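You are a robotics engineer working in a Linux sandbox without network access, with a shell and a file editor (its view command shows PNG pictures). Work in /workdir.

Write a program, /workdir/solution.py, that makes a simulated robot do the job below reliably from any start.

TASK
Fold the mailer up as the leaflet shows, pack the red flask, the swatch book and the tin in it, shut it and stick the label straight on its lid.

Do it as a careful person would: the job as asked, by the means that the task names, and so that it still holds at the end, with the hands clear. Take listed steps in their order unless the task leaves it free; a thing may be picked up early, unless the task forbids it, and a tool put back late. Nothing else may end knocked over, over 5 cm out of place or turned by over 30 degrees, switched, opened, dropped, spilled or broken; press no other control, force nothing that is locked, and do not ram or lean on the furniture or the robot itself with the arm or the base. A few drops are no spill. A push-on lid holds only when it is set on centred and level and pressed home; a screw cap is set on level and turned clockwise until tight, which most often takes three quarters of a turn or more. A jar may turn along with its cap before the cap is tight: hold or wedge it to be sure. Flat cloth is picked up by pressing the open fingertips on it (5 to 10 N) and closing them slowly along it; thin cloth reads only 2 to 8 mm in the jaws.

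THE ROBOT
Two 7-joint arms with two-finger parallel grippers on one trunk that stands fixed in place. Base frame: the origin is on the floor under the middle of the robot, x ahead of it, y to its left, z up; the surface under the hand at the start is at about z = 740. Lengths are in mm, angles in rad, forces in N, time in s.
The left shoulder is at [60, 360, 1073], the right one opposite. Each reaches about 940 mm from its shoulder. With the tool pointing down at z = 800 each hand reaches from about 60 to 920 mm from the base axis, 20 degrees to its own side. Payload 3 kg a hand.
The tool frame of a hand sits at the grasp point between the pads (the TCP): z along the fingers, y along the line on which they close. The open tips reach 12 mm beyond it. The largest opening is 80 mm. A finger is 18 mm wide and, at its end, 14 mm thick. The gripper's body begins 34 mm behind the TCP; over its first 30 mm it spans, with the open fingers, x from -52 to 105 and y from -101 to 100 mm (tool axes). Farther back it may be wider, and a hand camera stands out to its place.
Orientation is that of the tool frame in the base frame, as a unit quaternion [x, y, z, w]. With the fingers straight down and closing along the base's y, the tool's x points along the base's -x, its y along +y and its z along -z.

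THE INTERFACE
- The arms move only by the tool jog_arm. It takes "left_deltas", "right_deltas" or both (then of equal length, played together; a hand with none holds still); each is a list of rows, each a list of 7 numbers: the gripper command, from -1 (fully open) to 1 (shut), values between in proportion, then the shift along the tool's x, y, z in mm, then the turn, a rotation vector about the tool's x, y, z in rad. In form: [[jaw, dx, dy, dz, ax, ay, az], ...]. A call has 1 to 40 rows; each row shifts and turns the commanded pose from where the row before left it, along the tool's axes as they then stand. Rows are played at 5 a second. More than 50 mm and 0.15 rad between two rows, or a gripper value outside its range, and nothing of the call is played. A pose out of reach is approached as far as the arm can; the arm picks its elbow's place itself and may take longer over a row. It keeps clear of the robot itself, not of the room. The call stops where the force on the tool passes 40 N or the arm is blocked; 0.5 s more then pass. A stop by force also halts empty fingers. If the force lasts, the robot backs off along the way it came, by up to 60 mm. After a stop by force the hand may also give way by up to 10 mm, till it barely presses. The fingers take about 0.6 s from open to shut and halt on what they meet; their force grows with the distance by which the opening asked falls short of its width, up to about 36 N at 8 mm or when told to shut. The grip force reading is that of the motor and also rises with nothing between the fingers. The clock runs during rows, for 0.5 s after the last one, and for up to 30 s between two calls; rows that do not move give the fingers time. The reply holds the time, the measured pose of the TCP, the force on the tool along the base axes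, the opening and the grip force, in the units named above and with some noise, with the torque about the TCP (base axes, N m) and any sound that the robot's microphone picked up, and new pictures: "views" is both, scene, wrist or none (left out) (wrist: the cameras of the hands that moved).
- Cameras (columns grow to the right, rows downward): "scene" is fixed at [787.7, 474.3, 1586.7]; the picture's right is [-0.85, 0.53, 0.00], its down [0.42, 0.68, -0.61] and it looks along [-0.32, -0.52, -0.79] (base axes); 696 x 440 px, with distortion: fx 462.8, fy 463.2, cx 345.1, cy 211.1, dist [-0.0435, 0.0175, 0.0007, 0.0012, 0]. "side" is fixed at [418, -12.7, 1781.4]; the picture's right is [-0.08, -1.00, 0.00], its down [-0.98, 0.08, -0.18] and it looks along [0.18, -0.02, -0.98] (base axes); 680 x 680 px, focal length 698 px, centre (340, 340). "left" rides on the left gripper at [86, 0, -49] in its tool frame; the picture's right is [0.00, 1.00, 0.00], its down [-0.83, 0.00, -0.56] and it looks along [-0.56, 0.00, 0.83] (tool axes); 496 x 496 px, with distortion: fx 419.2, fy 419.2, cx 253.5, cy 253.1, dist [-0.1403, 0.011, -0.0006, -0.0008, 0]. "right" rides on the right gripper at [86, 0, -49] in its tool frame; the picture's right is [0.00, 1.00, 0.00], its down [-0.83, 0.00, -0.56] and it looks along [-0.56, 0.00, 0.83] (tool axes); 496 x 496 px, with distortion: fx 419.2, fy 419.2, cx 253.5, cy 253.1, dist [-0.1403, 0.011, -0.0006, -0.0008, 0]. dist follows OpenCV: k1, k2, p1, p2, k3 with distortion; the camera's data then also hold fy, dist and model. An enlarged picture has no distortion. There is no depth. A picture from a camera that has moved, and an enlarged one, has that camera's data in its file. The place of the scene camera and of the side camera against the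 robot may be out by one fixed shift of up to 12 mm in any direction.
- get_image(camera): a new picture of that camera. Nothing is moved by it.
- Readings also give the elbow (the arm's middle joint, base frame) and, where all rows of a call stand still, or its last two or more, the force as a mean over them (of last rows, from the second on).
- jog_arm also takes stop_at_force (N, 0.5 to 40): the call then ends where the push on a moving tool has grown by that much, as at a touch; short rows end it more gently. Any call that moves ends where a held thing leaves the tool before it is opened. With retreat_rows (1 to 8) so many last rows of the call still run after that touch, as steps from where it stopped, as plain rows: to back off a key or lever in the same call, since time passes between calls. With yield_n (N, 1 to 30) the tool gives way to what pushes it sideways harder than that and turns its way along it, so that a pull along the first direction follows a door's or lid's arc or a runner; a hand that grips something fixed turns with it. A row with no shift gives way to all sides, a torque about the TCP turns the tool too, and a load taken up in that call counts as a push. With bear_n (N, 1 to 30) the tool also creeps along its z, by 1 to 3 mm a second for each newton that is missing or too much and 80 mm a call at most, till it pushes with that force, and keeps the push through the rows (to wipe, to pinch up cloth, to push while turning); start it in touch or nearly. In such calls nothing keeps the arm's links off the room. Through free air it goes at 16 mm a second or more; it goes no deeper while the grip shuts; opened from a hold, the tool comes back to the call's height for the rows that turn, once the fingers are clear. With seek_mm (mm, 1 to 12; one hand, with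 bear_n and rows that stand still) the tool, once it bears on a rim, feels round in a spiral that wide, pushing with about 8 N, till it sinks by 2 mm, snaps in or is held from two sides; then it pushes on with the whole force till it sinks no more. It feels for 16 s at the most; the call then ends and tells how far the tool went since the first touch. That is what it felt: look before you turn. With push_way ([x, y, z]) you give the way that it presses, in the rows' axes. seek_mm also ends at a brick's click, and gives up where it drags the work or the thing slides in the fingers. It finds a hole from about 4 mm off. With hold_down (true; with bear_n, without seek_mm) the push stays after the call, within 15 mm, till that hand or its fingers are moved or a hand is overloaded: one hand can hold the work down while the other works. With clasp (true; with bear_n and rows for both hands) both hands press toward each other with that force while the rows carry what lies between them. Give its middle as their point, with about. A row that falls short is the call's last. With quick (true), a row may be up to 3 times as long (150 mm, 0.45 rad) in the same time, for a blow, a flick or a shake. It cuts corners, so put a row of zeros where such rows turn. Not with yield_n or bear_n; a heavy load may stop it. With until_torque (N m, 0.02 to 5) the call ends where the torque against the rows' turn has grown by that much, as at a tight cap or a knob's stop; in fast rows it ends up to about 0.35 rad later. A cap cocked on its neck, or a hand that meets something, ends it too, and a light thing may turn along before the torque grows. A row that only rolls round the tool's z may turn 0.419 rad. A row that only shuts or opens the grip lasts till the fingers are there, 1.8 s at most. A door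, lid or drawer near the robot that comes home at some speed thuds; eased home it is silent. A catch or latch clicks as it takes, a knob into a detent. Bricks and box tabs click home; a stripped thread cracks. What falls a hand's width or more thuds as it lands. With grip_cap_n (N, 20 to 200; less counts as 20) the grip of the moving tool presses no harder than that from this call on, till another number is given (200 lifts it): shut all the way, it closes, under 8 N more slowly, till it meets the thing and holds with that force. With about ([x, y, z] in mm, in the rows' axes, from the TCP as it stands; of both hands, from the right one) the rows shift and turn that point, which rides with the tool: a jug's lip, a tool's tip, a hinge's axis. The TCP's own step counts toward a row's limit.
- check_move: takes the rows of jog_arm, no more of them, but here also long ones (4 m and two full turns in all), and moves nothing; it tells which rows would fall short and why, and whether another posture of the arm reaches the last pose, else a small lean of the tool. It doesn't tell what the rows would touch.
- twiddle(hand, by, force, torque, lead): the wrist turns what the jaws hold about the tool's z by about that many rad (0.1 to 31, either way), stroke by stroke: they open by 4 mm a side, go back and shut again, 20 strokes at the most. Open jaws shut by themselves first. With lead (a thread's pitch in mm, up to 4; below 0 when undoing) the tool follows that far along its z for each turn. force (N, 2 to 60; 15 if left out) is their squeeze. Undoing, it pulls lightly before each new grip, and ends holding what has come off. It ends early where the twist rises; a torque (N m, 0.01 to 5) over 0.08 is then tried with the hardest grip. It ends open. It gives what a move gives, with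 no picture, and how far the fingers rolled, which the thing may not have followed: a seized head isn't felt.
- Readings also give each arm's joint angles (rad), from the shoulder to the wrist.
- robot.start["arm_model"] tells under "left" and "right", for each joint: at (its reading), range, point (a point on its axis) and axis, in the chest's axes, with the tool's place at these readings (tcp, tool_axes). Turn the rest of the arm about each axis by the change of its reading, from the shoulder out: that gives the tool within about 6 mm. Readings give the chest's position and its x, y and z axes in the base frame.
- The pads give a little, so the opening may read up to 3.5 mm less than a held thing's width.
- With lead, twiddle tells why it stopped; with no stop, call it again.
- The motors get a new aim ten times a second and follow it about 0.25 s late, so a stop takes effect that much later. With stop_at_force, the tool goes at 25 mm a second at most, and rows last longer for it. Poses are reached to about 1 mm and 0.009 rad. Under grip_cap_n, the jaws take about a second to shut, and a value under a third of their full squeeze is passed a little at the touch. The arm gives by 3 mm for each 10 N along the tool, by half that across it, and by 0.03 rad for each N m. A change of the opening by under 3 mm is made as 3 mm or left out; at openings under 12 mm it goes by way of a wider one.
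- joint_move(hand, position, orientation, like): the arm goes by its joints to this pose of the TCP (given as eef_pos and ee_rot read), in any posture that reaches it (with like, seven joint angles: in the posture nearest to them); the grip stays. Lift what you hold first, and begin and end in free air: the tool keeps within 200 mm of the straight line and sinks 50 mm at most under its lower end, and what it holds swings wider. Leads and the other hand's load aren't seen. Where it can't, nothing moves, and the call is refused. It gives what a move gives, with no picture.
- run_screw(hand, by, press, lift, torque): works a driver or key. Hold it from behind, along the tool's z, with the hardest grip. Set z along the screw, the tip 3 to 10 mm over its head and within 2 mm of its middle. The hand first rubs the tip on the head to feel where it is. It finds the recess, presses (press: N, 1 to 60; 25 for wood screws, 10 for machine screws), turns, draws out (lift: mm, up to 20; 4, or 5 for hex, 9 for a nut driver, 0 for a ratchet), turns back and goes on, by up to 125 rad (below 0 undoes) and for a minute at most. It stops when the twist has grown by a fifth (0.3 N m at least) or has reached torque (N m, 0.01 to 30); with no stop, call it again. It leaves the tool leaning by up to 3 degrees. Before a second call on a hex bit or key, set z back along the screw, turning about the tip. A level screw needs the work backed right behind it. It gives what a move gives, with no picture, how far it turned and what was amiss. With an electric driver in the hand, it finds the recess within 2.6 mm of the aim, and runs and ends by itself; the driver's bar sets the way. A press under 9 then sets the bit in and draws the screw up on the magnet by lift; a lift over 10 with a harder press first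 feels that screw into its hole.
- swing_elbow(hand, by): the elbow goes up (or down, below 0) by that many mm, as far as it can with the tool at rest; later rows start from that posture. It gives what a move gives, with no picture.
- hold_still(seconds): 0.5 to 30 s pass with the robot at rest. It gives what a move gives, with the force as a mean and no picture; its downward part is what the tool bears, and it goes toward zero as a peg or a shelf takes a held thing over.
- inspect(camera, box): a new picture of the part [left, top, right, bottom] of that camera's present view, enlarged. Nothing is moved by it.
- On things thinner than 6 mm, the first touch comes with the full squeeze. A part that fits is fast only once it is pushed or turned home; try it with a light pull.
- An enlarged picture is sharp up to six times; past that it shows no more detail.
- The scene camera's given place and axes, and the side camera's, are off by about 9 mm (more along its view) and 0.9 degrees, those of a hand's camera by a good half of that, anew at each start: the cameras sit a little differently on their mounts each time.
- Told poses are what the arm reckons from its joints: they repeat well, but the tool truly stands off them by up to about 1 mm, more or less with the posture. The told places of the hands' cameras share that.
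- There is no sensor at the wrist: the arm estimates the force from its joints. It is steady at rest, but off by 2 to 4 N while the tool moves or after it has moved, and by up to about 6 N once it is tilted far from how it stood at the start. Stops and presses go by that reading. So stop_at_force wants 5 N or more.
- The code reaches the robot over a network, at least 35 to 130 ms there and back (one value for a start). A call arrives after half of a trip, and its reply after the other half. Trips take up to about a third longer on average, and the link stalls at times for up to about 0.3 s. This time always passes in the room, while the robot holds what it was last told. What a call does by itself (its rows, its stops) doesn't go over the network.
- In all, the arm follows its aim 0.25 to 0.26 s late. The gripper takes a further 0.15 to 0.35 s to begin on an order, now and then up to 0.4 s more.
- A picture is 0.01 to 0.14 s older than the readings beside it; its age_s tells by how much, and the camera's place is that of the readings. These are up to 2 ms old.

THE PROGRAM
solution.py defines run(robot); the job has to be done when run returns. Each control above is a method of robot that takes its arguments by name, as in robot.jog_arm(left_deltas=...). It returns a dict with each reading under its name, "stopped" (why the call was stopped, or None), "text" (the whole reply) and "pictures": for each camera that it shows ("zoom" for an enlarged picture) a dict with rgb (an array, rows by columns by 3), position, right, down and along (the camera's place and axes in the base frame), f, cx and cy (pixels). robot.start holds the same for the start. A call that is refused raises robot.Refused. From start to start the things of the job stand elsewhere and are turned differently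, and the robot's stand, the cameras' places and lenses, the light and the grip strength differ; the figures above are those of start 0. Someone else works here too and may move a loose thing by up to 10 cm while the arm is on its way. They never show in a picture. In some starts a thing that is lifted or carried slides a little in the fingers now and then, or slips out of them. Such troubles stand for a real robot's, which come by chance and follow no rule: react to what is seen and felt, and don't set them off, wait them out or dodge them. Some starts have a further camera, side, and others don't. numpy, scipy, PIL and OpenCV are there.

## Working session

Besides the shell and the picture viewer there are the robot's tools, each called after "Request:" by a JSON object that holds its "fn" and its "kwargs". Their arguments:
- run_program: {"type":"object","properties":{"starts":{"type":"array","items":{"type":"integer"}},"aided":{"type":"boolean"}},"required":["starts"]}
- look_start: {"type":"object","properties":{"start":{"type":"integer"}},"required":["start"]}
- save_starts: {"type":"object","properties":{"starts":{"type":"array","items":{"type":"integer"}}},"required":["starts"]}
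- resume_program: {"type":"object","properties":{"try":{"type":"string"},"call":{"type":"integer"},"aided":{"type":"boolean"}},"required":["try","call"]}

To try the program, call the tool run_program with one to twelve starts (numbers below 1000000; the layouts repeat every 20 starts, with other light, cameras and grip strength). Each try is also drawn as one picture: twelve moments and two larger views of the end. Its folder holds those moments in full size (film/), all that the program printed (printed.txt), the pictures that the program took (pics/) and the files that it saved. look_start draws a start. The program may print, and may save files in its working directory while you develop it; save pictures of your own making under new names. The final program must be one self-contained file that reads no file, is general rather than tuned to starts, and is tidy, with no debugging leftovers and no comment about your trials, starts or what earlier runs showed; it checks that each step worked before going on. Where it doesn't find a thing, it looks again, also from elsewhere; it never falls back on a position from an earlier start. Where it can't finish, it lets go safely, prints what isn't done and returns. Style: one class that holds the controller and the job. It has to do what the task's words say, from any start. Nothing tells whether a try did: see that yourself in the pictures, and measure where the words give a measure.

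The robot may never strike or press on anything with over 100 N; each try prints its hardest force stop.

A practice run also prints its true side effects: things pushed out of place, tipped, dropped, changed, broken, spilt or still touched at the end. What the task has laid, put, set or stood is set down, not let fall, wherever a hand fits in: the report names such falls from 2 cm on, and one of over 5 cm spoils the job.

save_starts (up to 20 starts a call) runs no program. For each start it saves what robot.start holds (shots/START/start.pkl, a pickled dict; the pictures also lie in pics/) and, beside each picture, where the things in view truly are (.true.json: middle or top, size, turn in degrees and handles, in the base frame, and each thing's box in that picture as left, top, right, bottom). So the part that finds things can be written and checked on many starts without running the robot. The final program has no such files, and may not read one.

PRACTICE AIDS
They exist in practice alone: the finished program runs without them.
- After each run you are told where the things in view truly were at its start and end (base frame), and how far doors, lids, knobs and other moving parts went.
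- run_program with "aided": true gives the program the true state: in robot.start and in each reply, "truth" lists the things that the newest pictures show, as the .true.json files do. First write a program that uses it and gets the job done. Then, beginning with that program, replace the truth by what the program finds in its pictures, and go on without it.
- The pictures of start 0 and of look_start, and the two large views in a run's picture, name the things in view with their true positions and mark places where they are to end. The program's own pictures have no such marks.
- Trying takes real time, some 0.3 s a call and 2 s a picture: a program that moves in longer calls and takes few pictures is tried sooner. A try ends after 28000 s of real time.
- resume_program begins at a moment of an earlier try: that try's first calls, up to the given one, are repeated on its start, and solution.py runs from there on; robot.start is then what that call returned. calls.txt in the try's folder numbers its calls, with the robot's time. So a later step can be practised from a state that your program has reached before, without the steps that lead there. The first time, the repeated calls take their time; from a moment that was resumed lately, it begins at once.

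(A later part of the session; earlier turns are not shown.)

Request:
{"fn": "run_program", "kwargs": {"starts": [0,1,2,5,7,10,12,13,16,19], "aided": true}}

```text
start 0: the program ran to its end; ended at 42 s after 26 calls; force stops 0; side effects: none; picture: runs/085_start0/film.png
truly, at the start (base frame, mm): mailer middle [556.0, -63.0, 742.0], turned -123.0 degrees; red flask middle [471.0, 275.0, 749.0], turned 169.0 degrees; mailer inside top [560.0, -66.0, 743.0], turned -123.0 degrees; swatch book middle [657.0, 255.0, 748.0], turned 120.0 degrees; tin middle [552.0, 272.0, 749.0], turned 171.0 degrees; label middle [671.0, -326.0, 815.0], turned -122.0 degrees; mailer right back ear middle [564.0, -205.0, 742.0], turned to -0.0 degrees (shut 90.0, open 0.0); mailer right wall top middle [474.0, -191.0, 742.0], turned to -0.0 degrees (shut 90.0, open 0.0); mailer right inner wall middle [458.0, -217.0, 742.0], turned to 0.0 degrees (shut 90.0, open 0.0); mailer right outer wall middle [491.0, -165.0, 742.0], turned to 0.0 degrees (shut 90.0, open 0.0); mailer right lid wing middle [642.0, -240.0, 742.0], turned to 0.0 degrees (shut 90.0, open 0.0); mailer left front ear middle [549.0, 78.0, 742.0], turned to -0.0 degrees (shut 90.0, open 0.0); label feeder middle [709.0, -350.0, 777.0], turned -122.0 degrees; mailer right front ear middle [425.0, -115.0, 742.0], turned to -0.0 degrees (shut 90.0, open 0.0); mailer back wall middle [627.0, -109.0, 742.0], turned to -0.1 degrees (shut 90.0, open 0.0); mailer lid middle [696.0, -153.0, 742.0], turned to 0.0 degrees (shut 90.0, open 0.0)
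truly, at the end (base frame, mm): mailer middle [556.0, -63.0, 742.0], turned -123.0 degrees; red flask middle [471.0, 275.0, 749.0], turned 169.0 degrees; mailer inside top [560.0, -66.0, 743.0], turned -123.0 degrees; swatch book middle [657.0, 255.0, 748.0], turned 120.0 degrees; tin middle [552.0, 272.0, 749.0], turned 171.0 degrees; label middle [671.0, -326.0, 815.0], turned -122.0 degrees; label feeder middle [709.0, -350.0, 777.0], turned -122.0 degrees; white lead middle [535.0, -745.0, 743.0]; mailer right inner wall middle [458.0, -217.0, 742.0], turned to 0.0 degrees (shut 90.0, open 0.0); white plug middle [664.0, -720.0, 747.0], turned -90.0 degrees; mailer right lid wing middle [642.0, -240.0, 742.0], turned to 0.0 degrees (shut 90.0, open 0.0); mailer right back ear middle [564.0, -205.0, 742.0], turned to -0.0 degrees (shut 90.0, open 0.0); mailer right wall top middle [474.0, -191.0, 742.0], turned to -0.0 degrees (shut 90.0, open 0.0); white plug middle [664.0, -770.0, 747.0], turned -90.0 degrees; mailer right outer wall middle [491.0, -165.0, 742.0], turned to 0.0 degrees (shut 90.0, open 0.0)
truly, parts that move: mailer right back ear turns from 90 (shut) to 0 (open) degrees: -0 at the start, -0 to -0 on the way, -0 at the end; mailer right wall top turns from 90 (shut) to 0 (open) degrees: -0 at the start, -0 to -0 on the way, -0 at the end; mailer right inner wall turns from 90 (shut) to 0 (open) degrees: 0 at the start, 0 to 0 on the way, 0 at the end; mailer right outer wall turns from 90 (shut) to 0 (open) degrees: 0 at the start, 0 to 0 on the way, 0 at the end; mailer right lid wing turns from 90 (shut) to 0 (open) degrees: 0 at the start, 0 to 0 on the way, 0 at the end; mailer left front ear turns from 90 (shut) to 0 (open) degrees: -0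 at the start, -0 to -0 on the way, -0 at the end; mailer right front ear turns from 90 (shut) to 0 (open) degrees: -0 at the start, -0 to -0 on the way, -0 at the end; mailer back wall turns from 90 (shut) to 0 (open) degrees: -0.1 at the start, -0.1 to -0.1 on the way, -0.1 at the end

start 1: the program ran to its end; ended at 43 s after 26 calls; force stops 0; side effects: none; picture: runs/085_start1/film.png
truly, at the start (base frame, mm): mailer middle [401.0, -75.0, 742.0], turned -49.0 degrees; red flask middle [381.0, 247.0, 749.0], turned -84.0 degrees; mailer inside top [404.0, -73.0, 743.0], turned -49.0 degrees; swatch book middle [419.0, 427.0, 748.0], turned -93.0 degrees; tin middle [575.0, 234.0, 749.0], turned 34.0 degrees; label middle [436.0, -345.0, 815.0], turned -89.0 degrees; mailer right back ear middle [539.0, -107.0, 742.0], turned to -0.0 degrees (shut 90.0, open 0.0); mailer right lid wing middle [595.0, -41.0, 741.0], turned to 0.0 degrees (shut 90.0, open 0.0); mailer right inner wall middle [522.0, -212.0, 742.0], turned to 0.0 degrees (shut 90.0, open 0.0); mailer right wall top middle [502.0, -189.0, 742.0], turned to -0.0 degrees (shut 90.0, open 0.0); mailer leaflet middle [797.0, 32.0, 873.0], turned -94.0 degrees; mailer right outer wall middle [481.0, -166.0, 742.0], turned to 0.0 degrees (shut 90.0, open 0.0); mailer left lid wing middle [460.0, 112.0, 741.0], turned to 0.0 degrees (shut 90.0, open 0.0); mailer tuck flap middle [586.0, 87.0, 741.0], turned to 0.0 degrees (shut 90.0, open 0.0); mailer back wall middle [465.0, -20.0, 742.0], turned to -0.1 degrees (shut 90.0, open 0.0); mailer lid middle [527.0, 35.0, 741.0], turned to 0.0 degrees (shut 90.0, open 0.0)
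truly, at the end (base frame, mm): mailer middle [401.0, -75.0, 742.0], turned -49.0 degrees; red flask middle [381.0, 247.0, 749.0], turned -84.0 degrees; mailer inside top [404.0, -73.0, 743.0], turned -49.0 degrees; swatch book middle [419.0, 427.0, 748.0], turned -93.0 degrees; tin middle [575.0, 234.0, 749.0], turned 34.0 degrees; label middle [436.0, -345.0, 815.0], turned -89.0 degrees; label feeder middle [481.0, -345.0, 777.0], turned -89.0 degrees; short divider middle [490.0, 700.0, 768.0], turned -90.0 degrees; short divider middle [520.0, 700.0, 768.0], turned -90.0 degrees; white plug middle [514.0, -670.0, 747.0], turned -90.0 degrees; case cover middle [363.0, 700.0, 788.0], turned -90.0 degrees; short divider middle [550.0, 700.0, 768.0], turned -90.0 degrees; long divider middle [580.0, 700.0, 768.0], turned -90.0 degrees; long divider middle [610.0, 700.0, 768.0], turned -90.0 degrees; white lead middle [385.0, -695.0, 743.0]; white plug middle [514.0, -720.0, 747.0], turned -90.0 degrees
truly, parts that move: mailer right back ear turns from 90 (shut) to 0 (open) degrees: -0 at the start, -0 to -0 on the way, -0 at the end; mailer right lid wing turns from 90 (shut) to 0 (open) degrees: 0 at the start, 0 to 0 on the way, 0 at the end; mailer right inner wall turns from 90 (shut) to 0 (open) degrees: 0 at the start, 0 to 0 on the way, 0 at the end; mailer right wall top turns from 90 (shut) to 0 (open) degrees: -0 at the start, -0 to -0 on the way, -0 at the end; mailer right outer wall turns from 90 (shut) to 0 (open) degrees: 0 at the start, 0 to 0 on the way, 0 at the end; mailer left lid wing turns from 90 (shut) to 0 (open) degrees: 0 at the start, 0 to 0 on the way, 0 at the end; mailer tuck flap turns from 90 (shut) to 0 (open) degrees: 0 at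 the start, 0 to 0 on the way, 0 at the end; mailer back wall turns from 90 (shut) to 0 (open) degrees: -0.1 at the start, -0.1 to -0.1 on the way, -0.1 at the end

start 2: the program ran to its end; ended at 43 s after 26 calls; force stops 0; side effects: none; picture: runs/085_start2/film.png
truly, at the start (base frame, mm): mailer middle [415.0, -63.0, 742.0], turned -100.0 degrees; red flask middle [492.0, 134.0, 752.0], turned 63.0 degrees; mailer inside top [419.0, -63.0, 743.0], turned -100.0 degrees; swatch book middle [478.0, 263.0, 748.0], turned -120.0 degrees; tin middle [306.0, 137.0, 749.0], turned 10.0 degrees; label middle [554.0, -430.0, 815.0], turned -94.0 degrees; mailer right lid wing middle [563.0, -191.0, 741.0], turned to 0.0 degrees (shut 90.0, open 0.0); mailer right back ear middle [477.0, -190.0, 741.0], turned to 0.0 degrees (shut 90.0, open 0.0); mailer lid middle [579.0, -91.0, 741.0], turned to -0.0 degrees (shut 90.0, open 0.0); mailer back wall middle [498.0, -77.0, 741.0], turned to 0.0 degrees (shut 90.0, open 0.0); mailer right outer wall middle [395.0, -182.0, 742.0], turned to -0.0 degrees (shut 90.0, open 0.0); mailer right wall top middle [389.0, -213.0, 742.0], turned to -0.0 degrees (shut 90.0, open 0.0); mailer right inner wall middle [384.0, -242.0, 742.0], turned to -0.0 degrees (shut 90.0, open 0.0); mailer tuck flap middle [656.0, -104.0, 741.0], turned to -0.0 degrees (shut 90.0, open 0.0); label feeder middle [599.0, -433.0, 777.0], turned -94.0 degrees; mailer leaflet middle [791.0, -18.0, 873.0], turned -94.0 degrees
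truly, at the end (base frame, mm): mailer middle [415.0, -63.0, 742.0], turned -100.0 degrees; red flask middle [492.0, 134.0, 752.0], turned 63.0 degrees; mailer inside top [419.0, -63.0, 743.0], turned -100.0 degrees; swatch book middle [478.0, 263.0, 748.0], turned -120.0 degrees; tin middle [306.0, 137.0, 749.0], turned 10.0 degrees; label middle [554.0, -430.0, 815.0], turned -94.0 degrees; short divider middle [490.0, 600.0, 768.0], turned -90.0 degrees; short divider middle [520.0, 600.0, 768.0], turned -90.0 degrees; case cover middle [363.0, 600.0, 788.0], turned -90.0 degrees; label feeder middle [599.0, -433.0, 777.0], turned -94.0 degrees; short divider middle [550.0, 600.0, 768.0], turned -90.0 degrees; long divider middle [580.0, 600.0, 768.0], turned -90.0 degrees; long divider middle [610.0, 600.0, 768.0], turned -90.0 degrees; mailer right inner wall middle [384.0, -242.0, 742.0], turned to -0.0 degrees (shut 90.0, open 0.0); mailer right wall top middle [389.0, -213.0, 742.0], turned to -0.0 degrees (shut 90.0, open 0.0); mailer right back ear middle [477.0, -190.0, 741.0], turned to 0.0 degrees (shut 90.0, open 0.0)
truly, parts that move: mailer right lid wing turns from 90 (shut) to 0 (open) degrees: 0 at the start, 0 to 0 on the way, 0 at the end; mailer right back ear turns from 90 (shut) to 0 (open) degrees: 0 at the start, 0 to 0 on the way, 0 at the end; mailer lid turns from 90 (shut) to 0 (open) degrees: -0 at the start, -0 to -0 on the way, -0 at the end; mailer back wall turns from 90 (shut) to 0 (open) degrees: 0 at the start, 0 to 0 on the way, 0 at the end; mailer right outer wall turns from 90 (shut) to 0 (open) degrees: -0 at the start, -0 to -0 on the way, -0 at the end; mailer right wall top turns from 90 (shut) to 0 (open) degrees: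 -0 at the start, -0 to -0 on the way, -0 at the end; mailer right inner wall turns from 90 (shut) to 0 (open) degrees: -0 at the start, -0 to -0 on the way, -0 at the end; mailer tuck flap turns from 90 (shut) to 0 (open) degrees: -0 at the start, -0 to -0 on the way, -0 at the end

start 5: the program ran to its end; ended at 46 s after 46 calls; force stops 0; side effects: none; picture: runs/085_start5/film.png
truly, at the start (base frame, mm): mailer middle [343.0, -25.0, 742.0], turned -86.0 degrees; red flask middle [476.0, 262.0, 749.0], turned -54.0 degrees; mailer inside top [347.0, -25.0, 743.0], turned -86.0 degrees; swatch book middle [535.0, 368.0, 748.0], turned 62.0 degrees; tin middle [277.0, 300.0, 749.0], turned -40.0 degrees; label middle [510.0, -332.0, 815.0], turned -77.0 degrees; mailer leaflet middle [756.0, -2.0, 873.0], turned -96.0 degrees; mailer tuck flap middle [587.0, -7.0, 741.0], turned to -0.0 degrees (shut 90.0, open 0.0); mailer right lid wing middle [517.0, -115.0, 742.0], turned to 0.0 degrees (shut 90.0, open 0.0); label feeder middle [554.0, -321.0, 777.0], turned -77.0 degrees; mailer lid middle [509.0, -13.0, 742.0], turned to 0.0 degrees (shut 90.0, open 0.0); mailer right back ear middle [433.0, -133.0, 742.0], turned to -0.0 degrees (shut 90.0, open 0.0); mailer back wall middle [427.0, -19.0, 742.0], turned to -0.1 degrees (shut 90.0, open 0.0); mailer left lid wing middle [503.0, 89.0, 742.0], turned to 0.0 degrees (shut 90.0, open 0.0); long divider middle [560.0, 700.0, 768.0], turned -90.0 degrees; long divider middle [530.0, 700.0, 768.0], turned -90.0 degrees
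truly, at the end (base frame, mm): mailer middle [343.0, -25.0, 742.0], turned -86.0 degrees; red flask middle [476.0, 262.0, 749.0], turned -54.0 degrees; mailer inside top [347.0, -25.0, 743.0], turned -86.0 degrees; swatch book middle [535.0, 368.0, 748.0], turned 62.0 degrees; tin middle [277.0, 300.0, 749.0], turned -40.0 degrees; label middle [510.0, -332.0, 815.0], turned -77.0 degrees; label feeder middle [554.0, -321.0, 777.0], turned -77.0 degrees; short divider middle [470.0, 700.0, 768.0], turned -90.0 degrees; short divider middle [500.0, 700.0, 768.0], turned -90.0 degrees; white plug middle [464.0, -670.0, 747.0], turned -90.0 degrees; short divider middle [440.0, 700.0, 768.0], turned -90.0 degrees; long divider middle [530.0, 700.0, 768.0], turned -90.0 degrees; long divider middle [560.0, 700.0, 768.0], turned -90.0 degrees; case cover middle [313.0, 700.0, 788.0], turned -90.0 degrees; white plug middle [464.0, -720.0, 747.0], turned -90.0 degrees; white lead middle [335.0, -695.0, 743.0]
truly, parts that move: mailer tuck flap turns from 90 (shut) to 0 (open) degrees: -0 at the start, -0 to -0 on the way, -0 at the end; mailer right lid wing turns from 90 (shut) to 0 (open) degrees: 0 at the start, 0 to 0 on the way, 0 at the end; mailer lid turns from 90 (shut) to 0 (open) degrees: 0 at the start, 0 to 0 on the way, 0 at the end; mailer right back ear turns from 90 (shut) to 0 (open) degrees: -0 at the start, -0 to -0 on the way, -0 at the end; mailer back wall turns from 90 (shut) to 0 (open) degrees: -0.1 at the start, -0.1 to -0.1 on the way, -0.1 at the end; mailer left lid wing turns from 90 (shut) to 0 (open) degrees: 0 at the start, 0 to 0 on the way, 0 at the end; mailer left back ear turns from 90 (shut) to 0 (open) degrees: -0 at the start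, -0 to -0 on the way, -0 at the end; mailer left outer wall turns from 90 (shut) to 0 (open) degrees: 0 at the start, 0 to 0 on the way, 0 at the end

start 7: the program ran to its end; ended at 43 s after 26 calls; force stops 0; side effects: none; picture: runs/085_start7/film.png
truly, at the start (base frame, mm): mailer middle [386.0, 8.0, 742.0], turned 150.0 degrees; red flask middle [307.0, 224.0, 749.0], turned -104.0 degrees; mailer inside top [384.0, 5.0, 743.0], turned 150.0 degrees; swatch book middle [574.0, 287.0, 748.0], turned -22.0 degrees; tin middle [411.0, 366.0, 749.0], turned -27.0 degrees; label middle [461.0, -338.0, 815.0], turned -77.0 degrees; mailer left inner wall middle [544.0, -83.0, 742.0], turned to 0.0 degrees (shut 90.0, open 0.0); mailer left wall top middle [518.0, -67.0, 742.0], turned to -0.0 degrees (shut 90.0, open 0.0); mailer right front ear middle [328.0, 137.0, 742.0], turned to -0.0 degrees (shut 90.0, open 0.0); mailer left outer wall middle [491.0, -52.0, 742.0], turned to -0.0 degrees (shut 90.0, open 0.0); mailer front wall middle [428.0, 81.0, 742.0], turned to -0.0 degrees (shut 90.0, open 0.0); mailer left back ear middle [445.0, -121.0, 742.0], turned to -0.0 degrees (shut 90.0, open 0.0); mailer left front ear middle [527.0, 23.0, 742.0], turned to -0.0 degrees (shut 90.0, open 0.0); mailer leaflet middle [808.0, 24.0, 873.0], turned -88.0 degrees; label feeder middle [505.0, -328.0, 777.0], turned -77.0 degrees; mailer left lid wing middle [391.0, -188.0, 742.0], turned to -0.0 degrees (shut 90.0, open 0.0)
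truly, at the end (base frame, mm): mailer middle [386.0, 8.0, 742.0], turned 150.0 degrees; red flask middle [307.0, 224.0, 749.0], turned -104.0 degrees; mailer inside top [384.0, 5.0, 743.0], turned 150.0 degrees; swatch book middle [574.0, 287.0, 748.0], turned -22.0 degrees; tin middle [411.0, 366.0, 749.0], turned -27.0 degrees; label middle [461.0, -338.0, 815.0], turned -77.0 degrees; label feeder middle [505.0, -328.0, 777.0], turned -77.0 degrees; short divider middle [490.0, 700.0, 768.0], turned -90.0 degrees; short divider middle [520.0, 700.0, 768.0], turned -90.0 degrees; white plug middle [514.0, -670.0, 747.0], turned -90.0 degrees; case cover middle [363.0, 700.0, 788.0], turned -90.0 degrees; short divider middle [550.0, 700.0, 768.0], turned -90.0 degrees; long divider middle [580.0, 700.0, 768.0], turned -90.0 degrees; long divider middle [610.0, 700.0, 768.0], turned -90.0 degrees; white lead middle [385.0, -695.0, 743.0]; white plug middle [514.0, -720.0, 747.0], turned -90.0 degrees
truly, parts that move: mailer left inner wall turns from 90 (shut) to 0 (open) degrees: 0 at the start, 0 to 0 on the way, 0 at the end; mailer left wall top turns from 90 (shut) to 0 (open) degrees: -0 at the start, -0 to -0 on the way, -0 at the end; mailer right front ear turns from 90 (shut) to 0 (open) degrees: -0 at the start, -0 to -0 on the way, -0 at the end; mailer left outer wall turns from 90 (shut) to 0 (open) degrees: -0 at the start, -0 to -0 on the way, -0 at the end; mailer front wall turns from 90 (shut) to 0 (open) degrees: -0 at the start, -0 to -0 on the way, -0 at the end; mailer left back ear turns from 90 (shut) to 0 (open) degrees: -0 at the start, -0 to -0 on the way, -0 at the end; mailer left front ear turns from 90 (shut) to 0 (open) degrees: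 -0 at the start, -0 to -0 on the way, -0 at the end; mailer left lid wing turns from 90 (shut) to 0 (open) degrees: -0 at the start, -0 to -0 on the way, -0 at the end

start 10: the program ran to its end; ended at 43 s after 26 calls; force stops 0; side effects: none; picture: runs/085_start10/film.png
truly, at the start (base frame, mm): mailer middle [583.0, 22.0, 742.0], turned -179.0 degrees; red flask middle [461.0, 173.0, 749.0], turned 166.0 degrees; mailer inside top [583.0, 18.0, 743.0], turned -179.0 degrees; swatch book middle [682.0, 219.0, 748.0], turned 158.0 degrees; tin middle [599.0, 242.0, 749.0], turned -56.0 degrees; label middle [673.0, -353.0, 815.0], turned -72.0 degrees; mailer right lid wing middle [484.0, -147.0, 742.0], turned to -0.0 degrees (shut 90.0, open 0.0); mailer right back ear middle [470.0, -62.0, 742.0], turned to -0.0 degrees (shut 90.0, open 0.0); mailer lid middle [586.0, -144.0, 742.0], turned to 0.0 degrees (shut 90.0, open 0.0); mailer tuck flap middle [587.0, -223.0, 741.0], turned to 0.0 degrees (shut 90.0, open 0.0); mailer right front ear middle [466.0, 103.0, 742.0], turned to -0.0 degrees (shut 90.0, open 0.0); mailer back wall middle [584.0, -62.0, 742.0], turned to -0.1 degrees (shut 90.0, open 0.0); mailer front wall middle [581.0, 106.0, 742.0], turned to -0.0 degrees (shut 90.0, open 0.0); mailer right outer wall middle [462.0, 20.0, 742.0], turned to -0.0 degrees (shut 90.0, open 0.0); mailer right wall top middle [431.0, 20.0, 742.0], turned to -0.0 degrees (shut 90.0, open 0.0); mailer right inner wall middle [401.0, 19.0, 742.0], turned to 0.0 degrees (shut 90.0, open 0.0)
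truly, at the end (base frame, mm): mailer middle [583.0, 22.0, 742.0], turned -179.0 degrees; red flask middle [461.0, 173.0, 749.0], turned 166.0 degrees; mailer inside top [583.0, 18.0, 743.0], turned -179.0 degrees; swatch book middle [682.0, 219.0, 748.0], turned 158.0 degrees; tin middle [599.0, 242.0, 749.0], turned -56.0 degrees; label middle [673.0, -353.0, 815.0], turned -72.0 degrees; case cover middle [513.0, 650.0, 788.0], turned -90.0 degrees; white lead middle [535.0, -745.0, 743.0]; label feeder middle [716.0, -339.0, 777.0], turned -72.0 degrees; white plug middle [664.0, -720.0, 747.0], turned -90.0 degrees; mailer tuck flap middle [587.0, -223.0, 741.0], turned to 0.0 degrees (shut 90.0, open 0.0); white plug middle [664.0, -770.0, 747.0], turned -90.0 degrees
truly, parts that move: mailer right lid wing turns from 90 (shut) to 0 (open) degrees: -0 at the start, -0 to -0 on the way, -0 at the end; mailer right back ear turns from 90 (shut) to 0 (open) degrees: -0 at the start, -0 to -0 on the way, -0 at the end; mailer lid turns from 90 (shut) to 0 (open) degrees: 0 at the start, 0 to 0 on the way, 0 at the end; mailer tuck flap turns from 90 (shut) to 0 (open) degrees: 0 at the start, 0 to 0 on the way, 0 at the end; mailer right front ear turns from 90 (shut) to 0 (open) degrees: -0 at the start, -0 to -0 on the way, -0 at the end; mailer back wall turns from 90 (shut) to 0 (open) degrees: -0.1 at the start, -0.1 to -0.1 on the way, -0.1 at the end; mailer front wall turns from 90 (shut) to 0 (open) degrees: -0 at the start, -0 to -0 on the way, -0 at the end; mailer right outer wall turns from 90 (shut) to 0 (open) degrees: -0 at the start, -0 to -0 on the way, -0 at the end

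start 12: the program ran to its end; ended at 44 s after 26 calls; force stops 0; side effects: none; picture: runs/085_start12/film.png
truly, at the start (base frame, mm): mailer middle [435.0, 68.0, 742.0], turned 55.0 degrees; red flask middle [389.0, 490.0, 749.0], turned -97.0 degrees; mailer inside top [432.0, 71.0, 743.0], turned 55.0 degrees; swatch book middle [501.0, 354.0, 748.0], turned -103.0 degrees; tin middle [329.0, 327.0, 749.0], turned -108.0 degrees; label middle [301.0, -288.0, 815.0], turned -55.0 degrees; mailer right lid wing middle [357.0, 249.0, 742.0], turned to 0.0 degrees (shut 90.0, open 0.0); mailer right back ear middle [434.0, 210.0, 742.0], turned to -0.0 degrees (shut 90.0, open 0.0); mailer front wall middle [503.0, 20.0, 742.0], turned to -0.0 degrees (shut 90.0, open 0.0); mailer tuck flap middle [235.0, 210.0, 741.0], turned to -0.0 degrees (shut 90.0, open 0.0); mailer right inner wall middle [540.0, 217.0, 742.0], turned to 0.0 degrees (shut 90.0, open 0.0); mailer left front ear middle [436.0, -73.0, 742.0], turned to -0.0 degrees (shut 90.0, open 0.0); mailer lid middle [299.0, 165.0, 742.0], turned to 0.0 degrees (shut 90.0, open 0.0); mailer right wall top middle [523.0, 192.0, 742.0], turned to -0.0 degrees (shut 90.0, open 0.0); mailer right front ear middle [569.0, 114.0, 742.0], turned to -0.0 degrees (shut 90.0, open 0.0); mailer left outer wall middle [365.0, -30.0, 742.0], turned to 0.0 degrees (shut 90.0, open 0.0)
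truly, at the end (base frame, mm): mailer middle [435.0, 68.0, 742.0], turned 55.0 degrees; red flask middle [389.0, 490.0, 749.0], turned -97.0 degrees; mailer inside top [432.0, 71.0, 743.0], turned 55.0 degrees; swatch book middle [501.0, 354.0, 748.0], turned -103.0 degrees; tin middle [329.0, 327.0, 749.0], turned -108.0 degrees; label middle [301.0, -288.0, 815.0], turned -55.0 degrees; white plug middle [464.0, -620.0, 747.0], turned -90.0 degrees; white plug middle [464.0, -670.0, 747.0], turned -90.0 degrees; white lead middle [335.0, -645.0, 743.0]; short divider middle [470.0, 750.0, 768.0], turned -90.0 degrees; short divider middle [500.0, 750.0, 768.0], turned -90.0 degrees; short divider middle [440.0, 750.0, 768.0], turned -90.0 degrees; long divider middle [530.0, 750.0, 768.0], turned -90.0 degrees; long divider middle [560.0, 750.0, 768.0], turned -90.0 degrees; label feeder middle [338.0, -262.0, 777.0], turned -55.0 degrees; case cover middle [313.0, 750.0, 788.0], turned -90.0 degrees
truly, parts that move: mailer right lid wing turns from 90 (shut) to 0 (open) degrees: 0 at the start, 0 to 0 on the way, 0 at the end; mailer right back ear turns from 90 (shut) to 0 (open) degrees: -0 at the start, -0 to -0 on the way, -0 at the end; mailer front wall turns from 90 (shut) to 0 (open) degrees: -0 at the start, -0 to -0 on the way, -0 at the end; mailer tuck flap turns from 90 (shut) to 0 (open) degrees: -0 at the start, -0 to -0 on the way, -0 at the end; mailer right inner wall turns from 90 (shut) to 0 (open) degrees: 0 at the start, 0 to 0 on the way, 0 at the end; mailer left front ear turns from 90 (shut) to 0 (open) degrees: -0 at the start, -0 to -0 on the way, -0 at the end; mailer lid turns from 90 (shut) to 0 (open) degrees: 0 at the start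, 0 to 0 on the way, 0 at the end; mailer right wall top turns from 90 (shut) to 0 (open) degrees: -0 at the start, -0 to -0 on the way, -0 at the end

start 13: the program ran to its end; ended at 41 s after 26 calls; force stops 0; side effects: none; picture: runs/085_start13/film.png
truly, at the start (base frame, mm): mailer middle [552.0, 94.0, 742.0], turned -100.0 degrees; red flask middle [508.0, 267.0, 752.0], turned 2.0 degrees; mailer inside top [556.0, 94.0, 743.0], turned -100.0 degrees; swatch book middle [584.0, 389.0, 748.0], turned 172.0 degrees; tin middle [742.0, 284.0, 749.0], turned 12.0 degrees; label middle [555.0, -352.0, 815.0], turned -113.0 degrees; mailer right inner wall middle [522.0, -85.0, 741.0], turned to 0.0 degrees (shut 90.0, open 0.0); mailer right wall top middle [527.0, -55.0, 741.0], turned to 0.0 degrees (shut 90.0, open 0.0); mailer right outer wall middle [532.0, -25.0, 741.0], turned to 0.0 degrees (shut 90.0, open 0.0); mailer right front ear middle [452.0, -5.0, 742.0], turned to -0.0 degrees (shut 90.0, open 0.0); mailer right back ear middle [615.0, -33.0, 741.0], turned to 0.0 degrees (shut 90.0, open 0.0); mailer front wall middle [470.0, 108.0, 742.0], turned to 0.0 degrees (shut 90.0, open 0.0); mailer left front ear middle [490.0, 221.0, 741.0], turned to -0.0 degrees (shut 90.0, open 0.0); mailer back wall middle [635.0, 80.0, 742.0], turned to -0.0 degrees (shut 90.0, open 0.0); mailer right lid wing middle [701.0, -34.0, 741.0], turned to 0.0 degrees (shut 90.0, open 0.0); mailer left inner wall middle [582.0, 274.0, 741.0], turned to 0.0 degrees (shut 90.0, open 0.0)
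truly, at the end (base frame, mm): mailer middle [552.0, 94.0, 742.0], turned -100.0 degrees; red flask middle [508.0, 267.0, 752.0], turned 2.0 degrees; mailer inside top [556.0, 94.0, 743.0], turned -100.0 degrees; swatch book middle [584.0, 389.0, 748.0], turned 172.0 degrees; tin middle [742.0, 284.0, 749.0], turned 12.0 degrees; label middle [555.0, -352.0, 815.0], turned -113.0 degrees; label feeder middle [596.0, -369.0, 777.0], turned -113.0 degrees; case cover middle [563.0, 700.0, 788.0], turned -90.0 degrees; white lead middle [585.0, -695.0, 743.0]; mailer left inner wall middle [582.0, 274.0, 741.0], turned to 0.0 degrees (shut 90.0, open 0.0); short divider middle [690.0, 700.0, 768.0], turned -90.0 degrees; mailer left wall top middle [577.0, 244.0, 741.0], turned to 0.0 degrees (shut 90.0, open 0.0); mailer left front ear middle [490.0, 221.0, 741.0], turned to -0.0 degrees (shut 90.0, open 0.0); white plug middle [714.0, -670.0, 747.0], turned -90.0 degrees; short divider middle [720.0, 700.0, 768.0], turned -90.0 degrees; mailer left outer wall middle [572.0, 214.0, 742.0], turned to -0.0 degrees (shut 90.0, open 0.0)
truly, parts that move: mailer right inner wall turns from 90 (shut) to 0 (open) degrees: 0 at the start, 0 to 0 on the way, 0 at the end; mailer right wall top turns from 90 (shut) to 0 (open) degrees: 0 at the start, 0 to 0 on the way, 0 at the end; mailer right outer wall turns from 90 (shut) to 0 (open) degrees: 0 at the start, 0 to 0 on the way, 0 at the end; mailer right front ear turns from 90 (shut) to 0 (open) degrees: -0 at the start, -0 to -0 on the way, -0 at the end; mailer right back ear turns from 90 (shut) to 0 (open) degrees: 0 at the start, 0 to 0 on the way, 0 at the end; mailer front wall turns from 90 (shut) to 0 (open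) degrees: 0 at the start, 0 to 0 on the way, 0 at the end; mailer left front ear turns from 90 (shut) to 0 (open) degrees: -0 at the start, -0 to -0 on the way, -0 at the end; mailer back wall turns from 90 (shut) to 0 (open) degrees: -0 at the start, -0 to -0 on the way, -0 at the end

start 16: the program ran to its end; ended at 44 s after 26 calls; force stops 0; side effects: none; picture: runs/085_start16/film.png
truly, at the start (base frame, mm): mailer middle [364.0, -5.0, 741.0], turned -105.0 degrees; red flask middle [509.0, 312.0, 749.0], turned -167.0 degrees; mailer inside top [368.0, -6.0, 743.0], turned -105.0 degrees; swatch book middle [512.0, 443.0, 748.0], turned 175.0 degrees; tin middle [400.0, 291.0, 749.0], turned 143.0 degrees; label middle [537.0, -234.0, 815.0], turned -121.0 degrees; mailer tuck flap middle [601.0, -69.0, 741.0], turned to -0.0 degrees (shut 90.0, open 0.0); mailer lid middle [525.0, -49.0, 741.0], turned to -0.0 degrees (shut 90.0, open 0.0); mailer left lid wing middle [553.0, 50.0, 741.0], turned to 0.0 degrees (shut 90.0, open 0.0); mailer leaflet middle [805.0, 114.0, 873.0], turned -85.0 degrees; mailer right lid wing middle [499.0, -147.0, 741.0], turned to 0.0 degrees (shut 90.0, open 0.0); mailer back wall middle [446.0, -27.0, 741.0], turned to -0.0 degrees (shut 90.0, open 0.0); mailer left inner wall middle [412.0, 171.0, 741.0], turned to 0.0 degrees (shut 90.0, open 0.0); label feeder middle [575.0, -257.0, 777.0], turned -121.0 degrees; mailer left back ear middle [474.0, 84.0, 741.0], turned to 0.0 degrees (shut 90.0, open 0.0); mailer left wall top middle [404.0, 142.0, 741.0], turned to 0.0 degrees (shut 90.0, open 0.0)
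truly, at the end (base frame, mm): mailer middle [364.0, -5.0, 741.0], turned -105.0 degrees; red flask middle [509.0, 312.0, 749.0], turned -167.0 degrees; mailer inside top [368.0, -6.0, 743.0], turned -105.0 degrees; swatch book middle [512.0, 443.0, 748.0], turned 175.0 degrees; tin middle [400.0, 291.0, 749.0], turned 143.0 degrees; label middle [537.0, -234.0, 815.0], turned -121.0 degrees; white plug middle [514.0, -620.0, 747.0], turned -90.0 degrees; white plug middle [514.0, -670.0, 747.0], turned -90.0 degrees; white lead middle [385.0, -645.0, 743.0]; label feeder middle [575.0, -257.0, 777.0], turned -121.0 degrees; case cover middle [363.0, 750.0, 788.0], turned -90.0 degrees; mailer left inner wall middle [412.0, 171.0, 741.0], turned to 0.0 degrees (shut 90.0, open 0.0)
truly, parts that move: mailer tuck flap turns from 90 (shut) to 0 (open) degrees: -0 at the start, -0 to -0 on the way, -0 at the end; mailer lid turns from 90 (shut) to 0 (open) degrees: -0 at the start, -0 to -0 on the way, -0 at the end; mailer left lid wing turns from 90 (shut) to 0 (open) degrees: 0 at the start, 0 to 0 on the way, 0 at the end; mailer right lid wing turns from 90 (shut) to 0 (open) degrees: 0 at the start, 0 to 0 on the way, 0 at the end; mailer back wall turns from 90 (shut) to 0 (open) degrees: -0 at the start, -0 to -0 on the way, -0 at the end; mailer left inner wall turns from 90 (shut) to 0 (open) degrees: 0 at the start, 0 to 0 on the way, 0 at the end; mailer left back ear turns from 90 (shut) to 0 (open) degrees: 0 at the start, 0 to 0 on the way, 0 at the end; mailer left wall top turns from 90 (shut) to 0 (open) degrees: 0 at the start, 0 to 0 on the way, 0 at the end

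start 19: the program ran to its end; ended at 44 s after 26 calls; force stops 0; side effects: none; picture: runs/085_start19/film.png
truly, at the start (base frame, mm): mailer middle [490.0, -49.0, 741.0], turned -105.0 degrees; red flask middle [392.0, 253.0, 749.0], turned 32.0 degrees; mailer inside top [494.0, -50.0, 743.0], turned -105.0 degrees; swatch book middle [707.0, 218.0, 748.0], turned 13.0 degrees; tin middle [562.0, 371.0, 749.0], turned 67.0 degrees; label middle [512.0, -343.0, 815.0], turned -105.0 degrees; mailer right lid wing middle [627.0, -190.0, 741.0], turned to 0.0 degrees (shut 90.0, open 0.0); mailer right back ear middle [541.0, -181.0, 741.0], turned to 0.0 degrees (shut 90.0, open 0.0); mailer lid middle [651.0, -91.0, 741.0], turned to -0.0 degrees (shut 90.0, open 0.0); mailer back wall middle [572.0, -70.0, 741.0], turned to -0.0 degrees (shut 90.0, open 0.0); mailer tuck flap middle [727.0, -110.0, 741.0], turned to -0.0 degrees (shut 90.0, open 0.0); mailer right outer wall middle [460.0, -166.0, 741.0], turned to -0.0 degrees (shut 90.0, open 0.0); mailer right wall top middle [452.0, -196.0, 741.0], turned to 0.0 degrees (shut 90.0, open 0.0); mailer left lid wing middle [678.0, 8.0, 741.0], turned to 0.0 degrees (shut 90.0, open 0.0); mailer right inner wall middle [444.0, -225.0, 741.0], turned to 0.0 degrees (shut 90.0, open 0.0); label feeder middle [555.0, -355.0, 777.0], turned -105.0 degrees
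truly, at the end (base frame, mm): mailer middle [490.0, -49.0, 741.0], turned -105.0 degrees; red flask middle [392.0, 253.0, 749.0], turned 32.0 degrees; mailer inside top [494.0, -50.0, 743.0], turned -105.0 degrees; swatch book middle [707.0, 218.0, 748.0], turned 13.0 degrees; tin middle [562.0, 371.0, 749.0], turned 67.0 degrees; label middle [512.0, -343.0, 815.0], turned -105.0 degrees; label feeder middle [555.0, -355.0, 777.0], turned -105.0 degrees; case cover middle [463.0, 700.0, 788.0], turned -90.0 degrees; white lead middle [485.0, -695.0, 743.0]; short divider middle [590.0, 700.0, 768.0], turned -90.0 degrees; white plug middle [614.0, -670.0, 747.0], turned -90.0 degrees; short divider middle [620.0, 700.0, 768.0], turned -90.0 degrees; short divider middle [650.0, 700.0, 768.0], turned -90.0 degrees; white plug middle [614.0, -720.0, 747.0], turned -90.0 degrees; long divider middle [680.0, 700.0, 768.0], turned -90.0 degrees; mailer right inner wall middle [444.0, -225.0, 741.0], turned to 0.0 degrees (shut 90.0, open 0.0)
truly, parts that move: mailer right lid wing turns from 90 (shut) to 0 (open) degrees: 0 at the start, 0 to 0 on the way, 0 at the end; mailer right back ear turns from 90 (shut) to 0 (open) degrees: 0 at the start, 0 to 0 on the way, 0 at the end; mailer lid turns from 90 (shut) to 0 (open) degrees: -0 at the start, -0 to -0 on the way, -0 at the end; mailer back wall turns from 90 (shut) to 0 (open) degrees: -0 at the start, -0 to -0 on the way, -0 at the end; mailer tuck flap turns from 90 (shut) to 0 (open) degrees: -0 at the start, -0 to -0 on the way, -0 at the end; mailer right outer wall turns from 90 (shut) to 0 (open) degrees: -0 at the start, -0 to -0 on the way, -0 at the end; mailer right wall top turns from 90 (shut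) to 0 (open) degrees: 0 at the start, 0 to 0 on the way, 0 at the end; mailer left lid wing turns from 90 (shut) to 0 (open) degrees: 0 at the start, 0 to 0 on the way, 0 at the end
```

```bash
cd /workdir; tail -n 30 runs/085*/log.txt | cut -c1-200
```

```text
==> runs/085_start0/log.txt <==

==> runs/085_start1/log.txt <==

==> runs/085_start10/log.txt <==

==> runs/085_start12/log.txt <==

==> runs/085_start13/log.txt <==

==> runs/085_start16/log.txt <==

==> runs/085_start19/log.txt <==

==> runs/085_start2/log.txt <==

==> runs/085_start5/log.txt <==
220 0 270 every row is in reach
220 0 180 every row is in reach
190 0 270 right hand would fall short: row 11 (row 11: the arm would meet the robot's body; short by 4.0 mm and 0.0 rad; no clear posture reaches the last pose 
190 0 180 every row is in reach
170 0 270 right hand would fall short: row 11 (row 11: the arm would meet the robot's body; short by 4.0 mm and 0.0 rad; no clear posture reaches the last pose 
170 0 180 right hand would fall short: row 9 (row 9: the arm would meet the robot's body; short by 4.0 mm and 0.0 rad; no clear posture reaches the last pose fr
150 0 270 right hand would fall short: row 11 (row 11: the arm would meet the robot's body; short by 4.0 mm and 0.0 rad; no clear posture reaches the last pose 
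150 0 180 right hand would fall short: row 9 (row 9: the arm would meet the robot's body; short by 4.0 mm and 0.0 rad; no clear posture reaches the last pose fr
130 0 270 right hand would fall short: row 11 (row 11: the arm would meet the robot's body; short by 4.0 mm and 0.0 rad; no clear posture reaches the last pose 
130 0 180 right hand would fall short: row 10 (row 10: the arm would meet the robot's body; short by 4.0 mm and 0.0 rad; no clear posture reaches the last pose 
220 -150 270 every row is in reach
220 -150 180 every row is in reach
190 -150 270 right hand would fall short: row 9, 10 (row 9: joint 2, 4 at its end (1 is at the shoulder); short by 85.0 mm and 0.0 rad; no clear posture reaches th
190 -150 180 right hand would fall short: row 7, 8 (row 7: joint 2, 4 at its end (1 is at the shoulder); short by 85.0 mm and 0.0 rad; another posture of the arm r
170 -150 270 right hand would fall short: row 8, 9, 10 (row 8: joint 2, 4 at its end (1 is at the shoulder); short by 31.0 mm and 0.0 rad; no clear posture reaches
170 -150 180 right hand would fall short: row 6, 7, 8 (row 6: joint 2, 4 at its end (1 is at the shoulder); short by 30.0 mm and 0.0 rad; no clear posture reaches 
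150 -150 270 right hand would fall short: row 8, 9, 10 (row 8: joint 2, 4 at its end (1 is at the shoulder); short by 48.0 mm and 0.0 rad; no clear posture reaches
150 -150 180 right hand would fall short: row 5, 7, 8, 9 (row 5: the arm would meet the robot's body; short by 20.0 mm and 0.0 rad; no clear posture reaches the la
130 -150 270 right hand would fall short: row 6, 8, 9, 10 (row 6: joint 2, 4 at its end (1 is at the shoulder); short by 31.0 mm and 0.105 rad; no clear posture re
130 -150 180 right hand would fall short: row 5, 6, 7, 8, 9 (row 5: the arm would meet the robot's body; short by 40.0 mm and 0.0 rad; no clear posture reaches the

==> runs/085_start7/log.txt <==
```

```bash
cd /workdir; cat > tmp/v.py <<'E'
import pickle,cv2,numpy as np,sys
def mont(ims,cols,f='/workdir/tmp/a.png'):
    H=max(i.shape[0] for i in ims); W=max(i.shape[1] for i in ims)
    ims=[cv2.copyMakeBorder(i if i.ndim==3 else np.dstack([i]*3),0,H-i.shape[0],0,W-i.shape[1],0) for i in ims]
    while len(ims)%cols: ims.append(ims[0]*0)
    cv2.imwrite(f,np.vstack([np.hstack(ims[i:i+cols]) for i in range(0,len(ims),cols)])[:,:,::-1])
def views(s,run='085'): return pickle.load(open(f'/workdir/runs/{run}_start{s}/views.pkl','rb'))
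ST=[0,1,2,5,7,10,12,13,16,19]
if __name__=='__main__':
    ims=[]
    for s in map(int,sys.argv[1].split(',')):
        V=views(s); ims+=[cv2.resize(V[k]['rgb'][::-1,::-1],None,fx=.7,fy=.7,interpolation=cv2.INTER_AREA) for k in V]
    print(list(V)); mont(ims,5)
E
python3 tmp/v.py 1,5
```

```text
['sl', 'sr', 'al', 'bl', 'laskl', 'bookl', 'tinl', 'ar', 'br', 'labelr']
```

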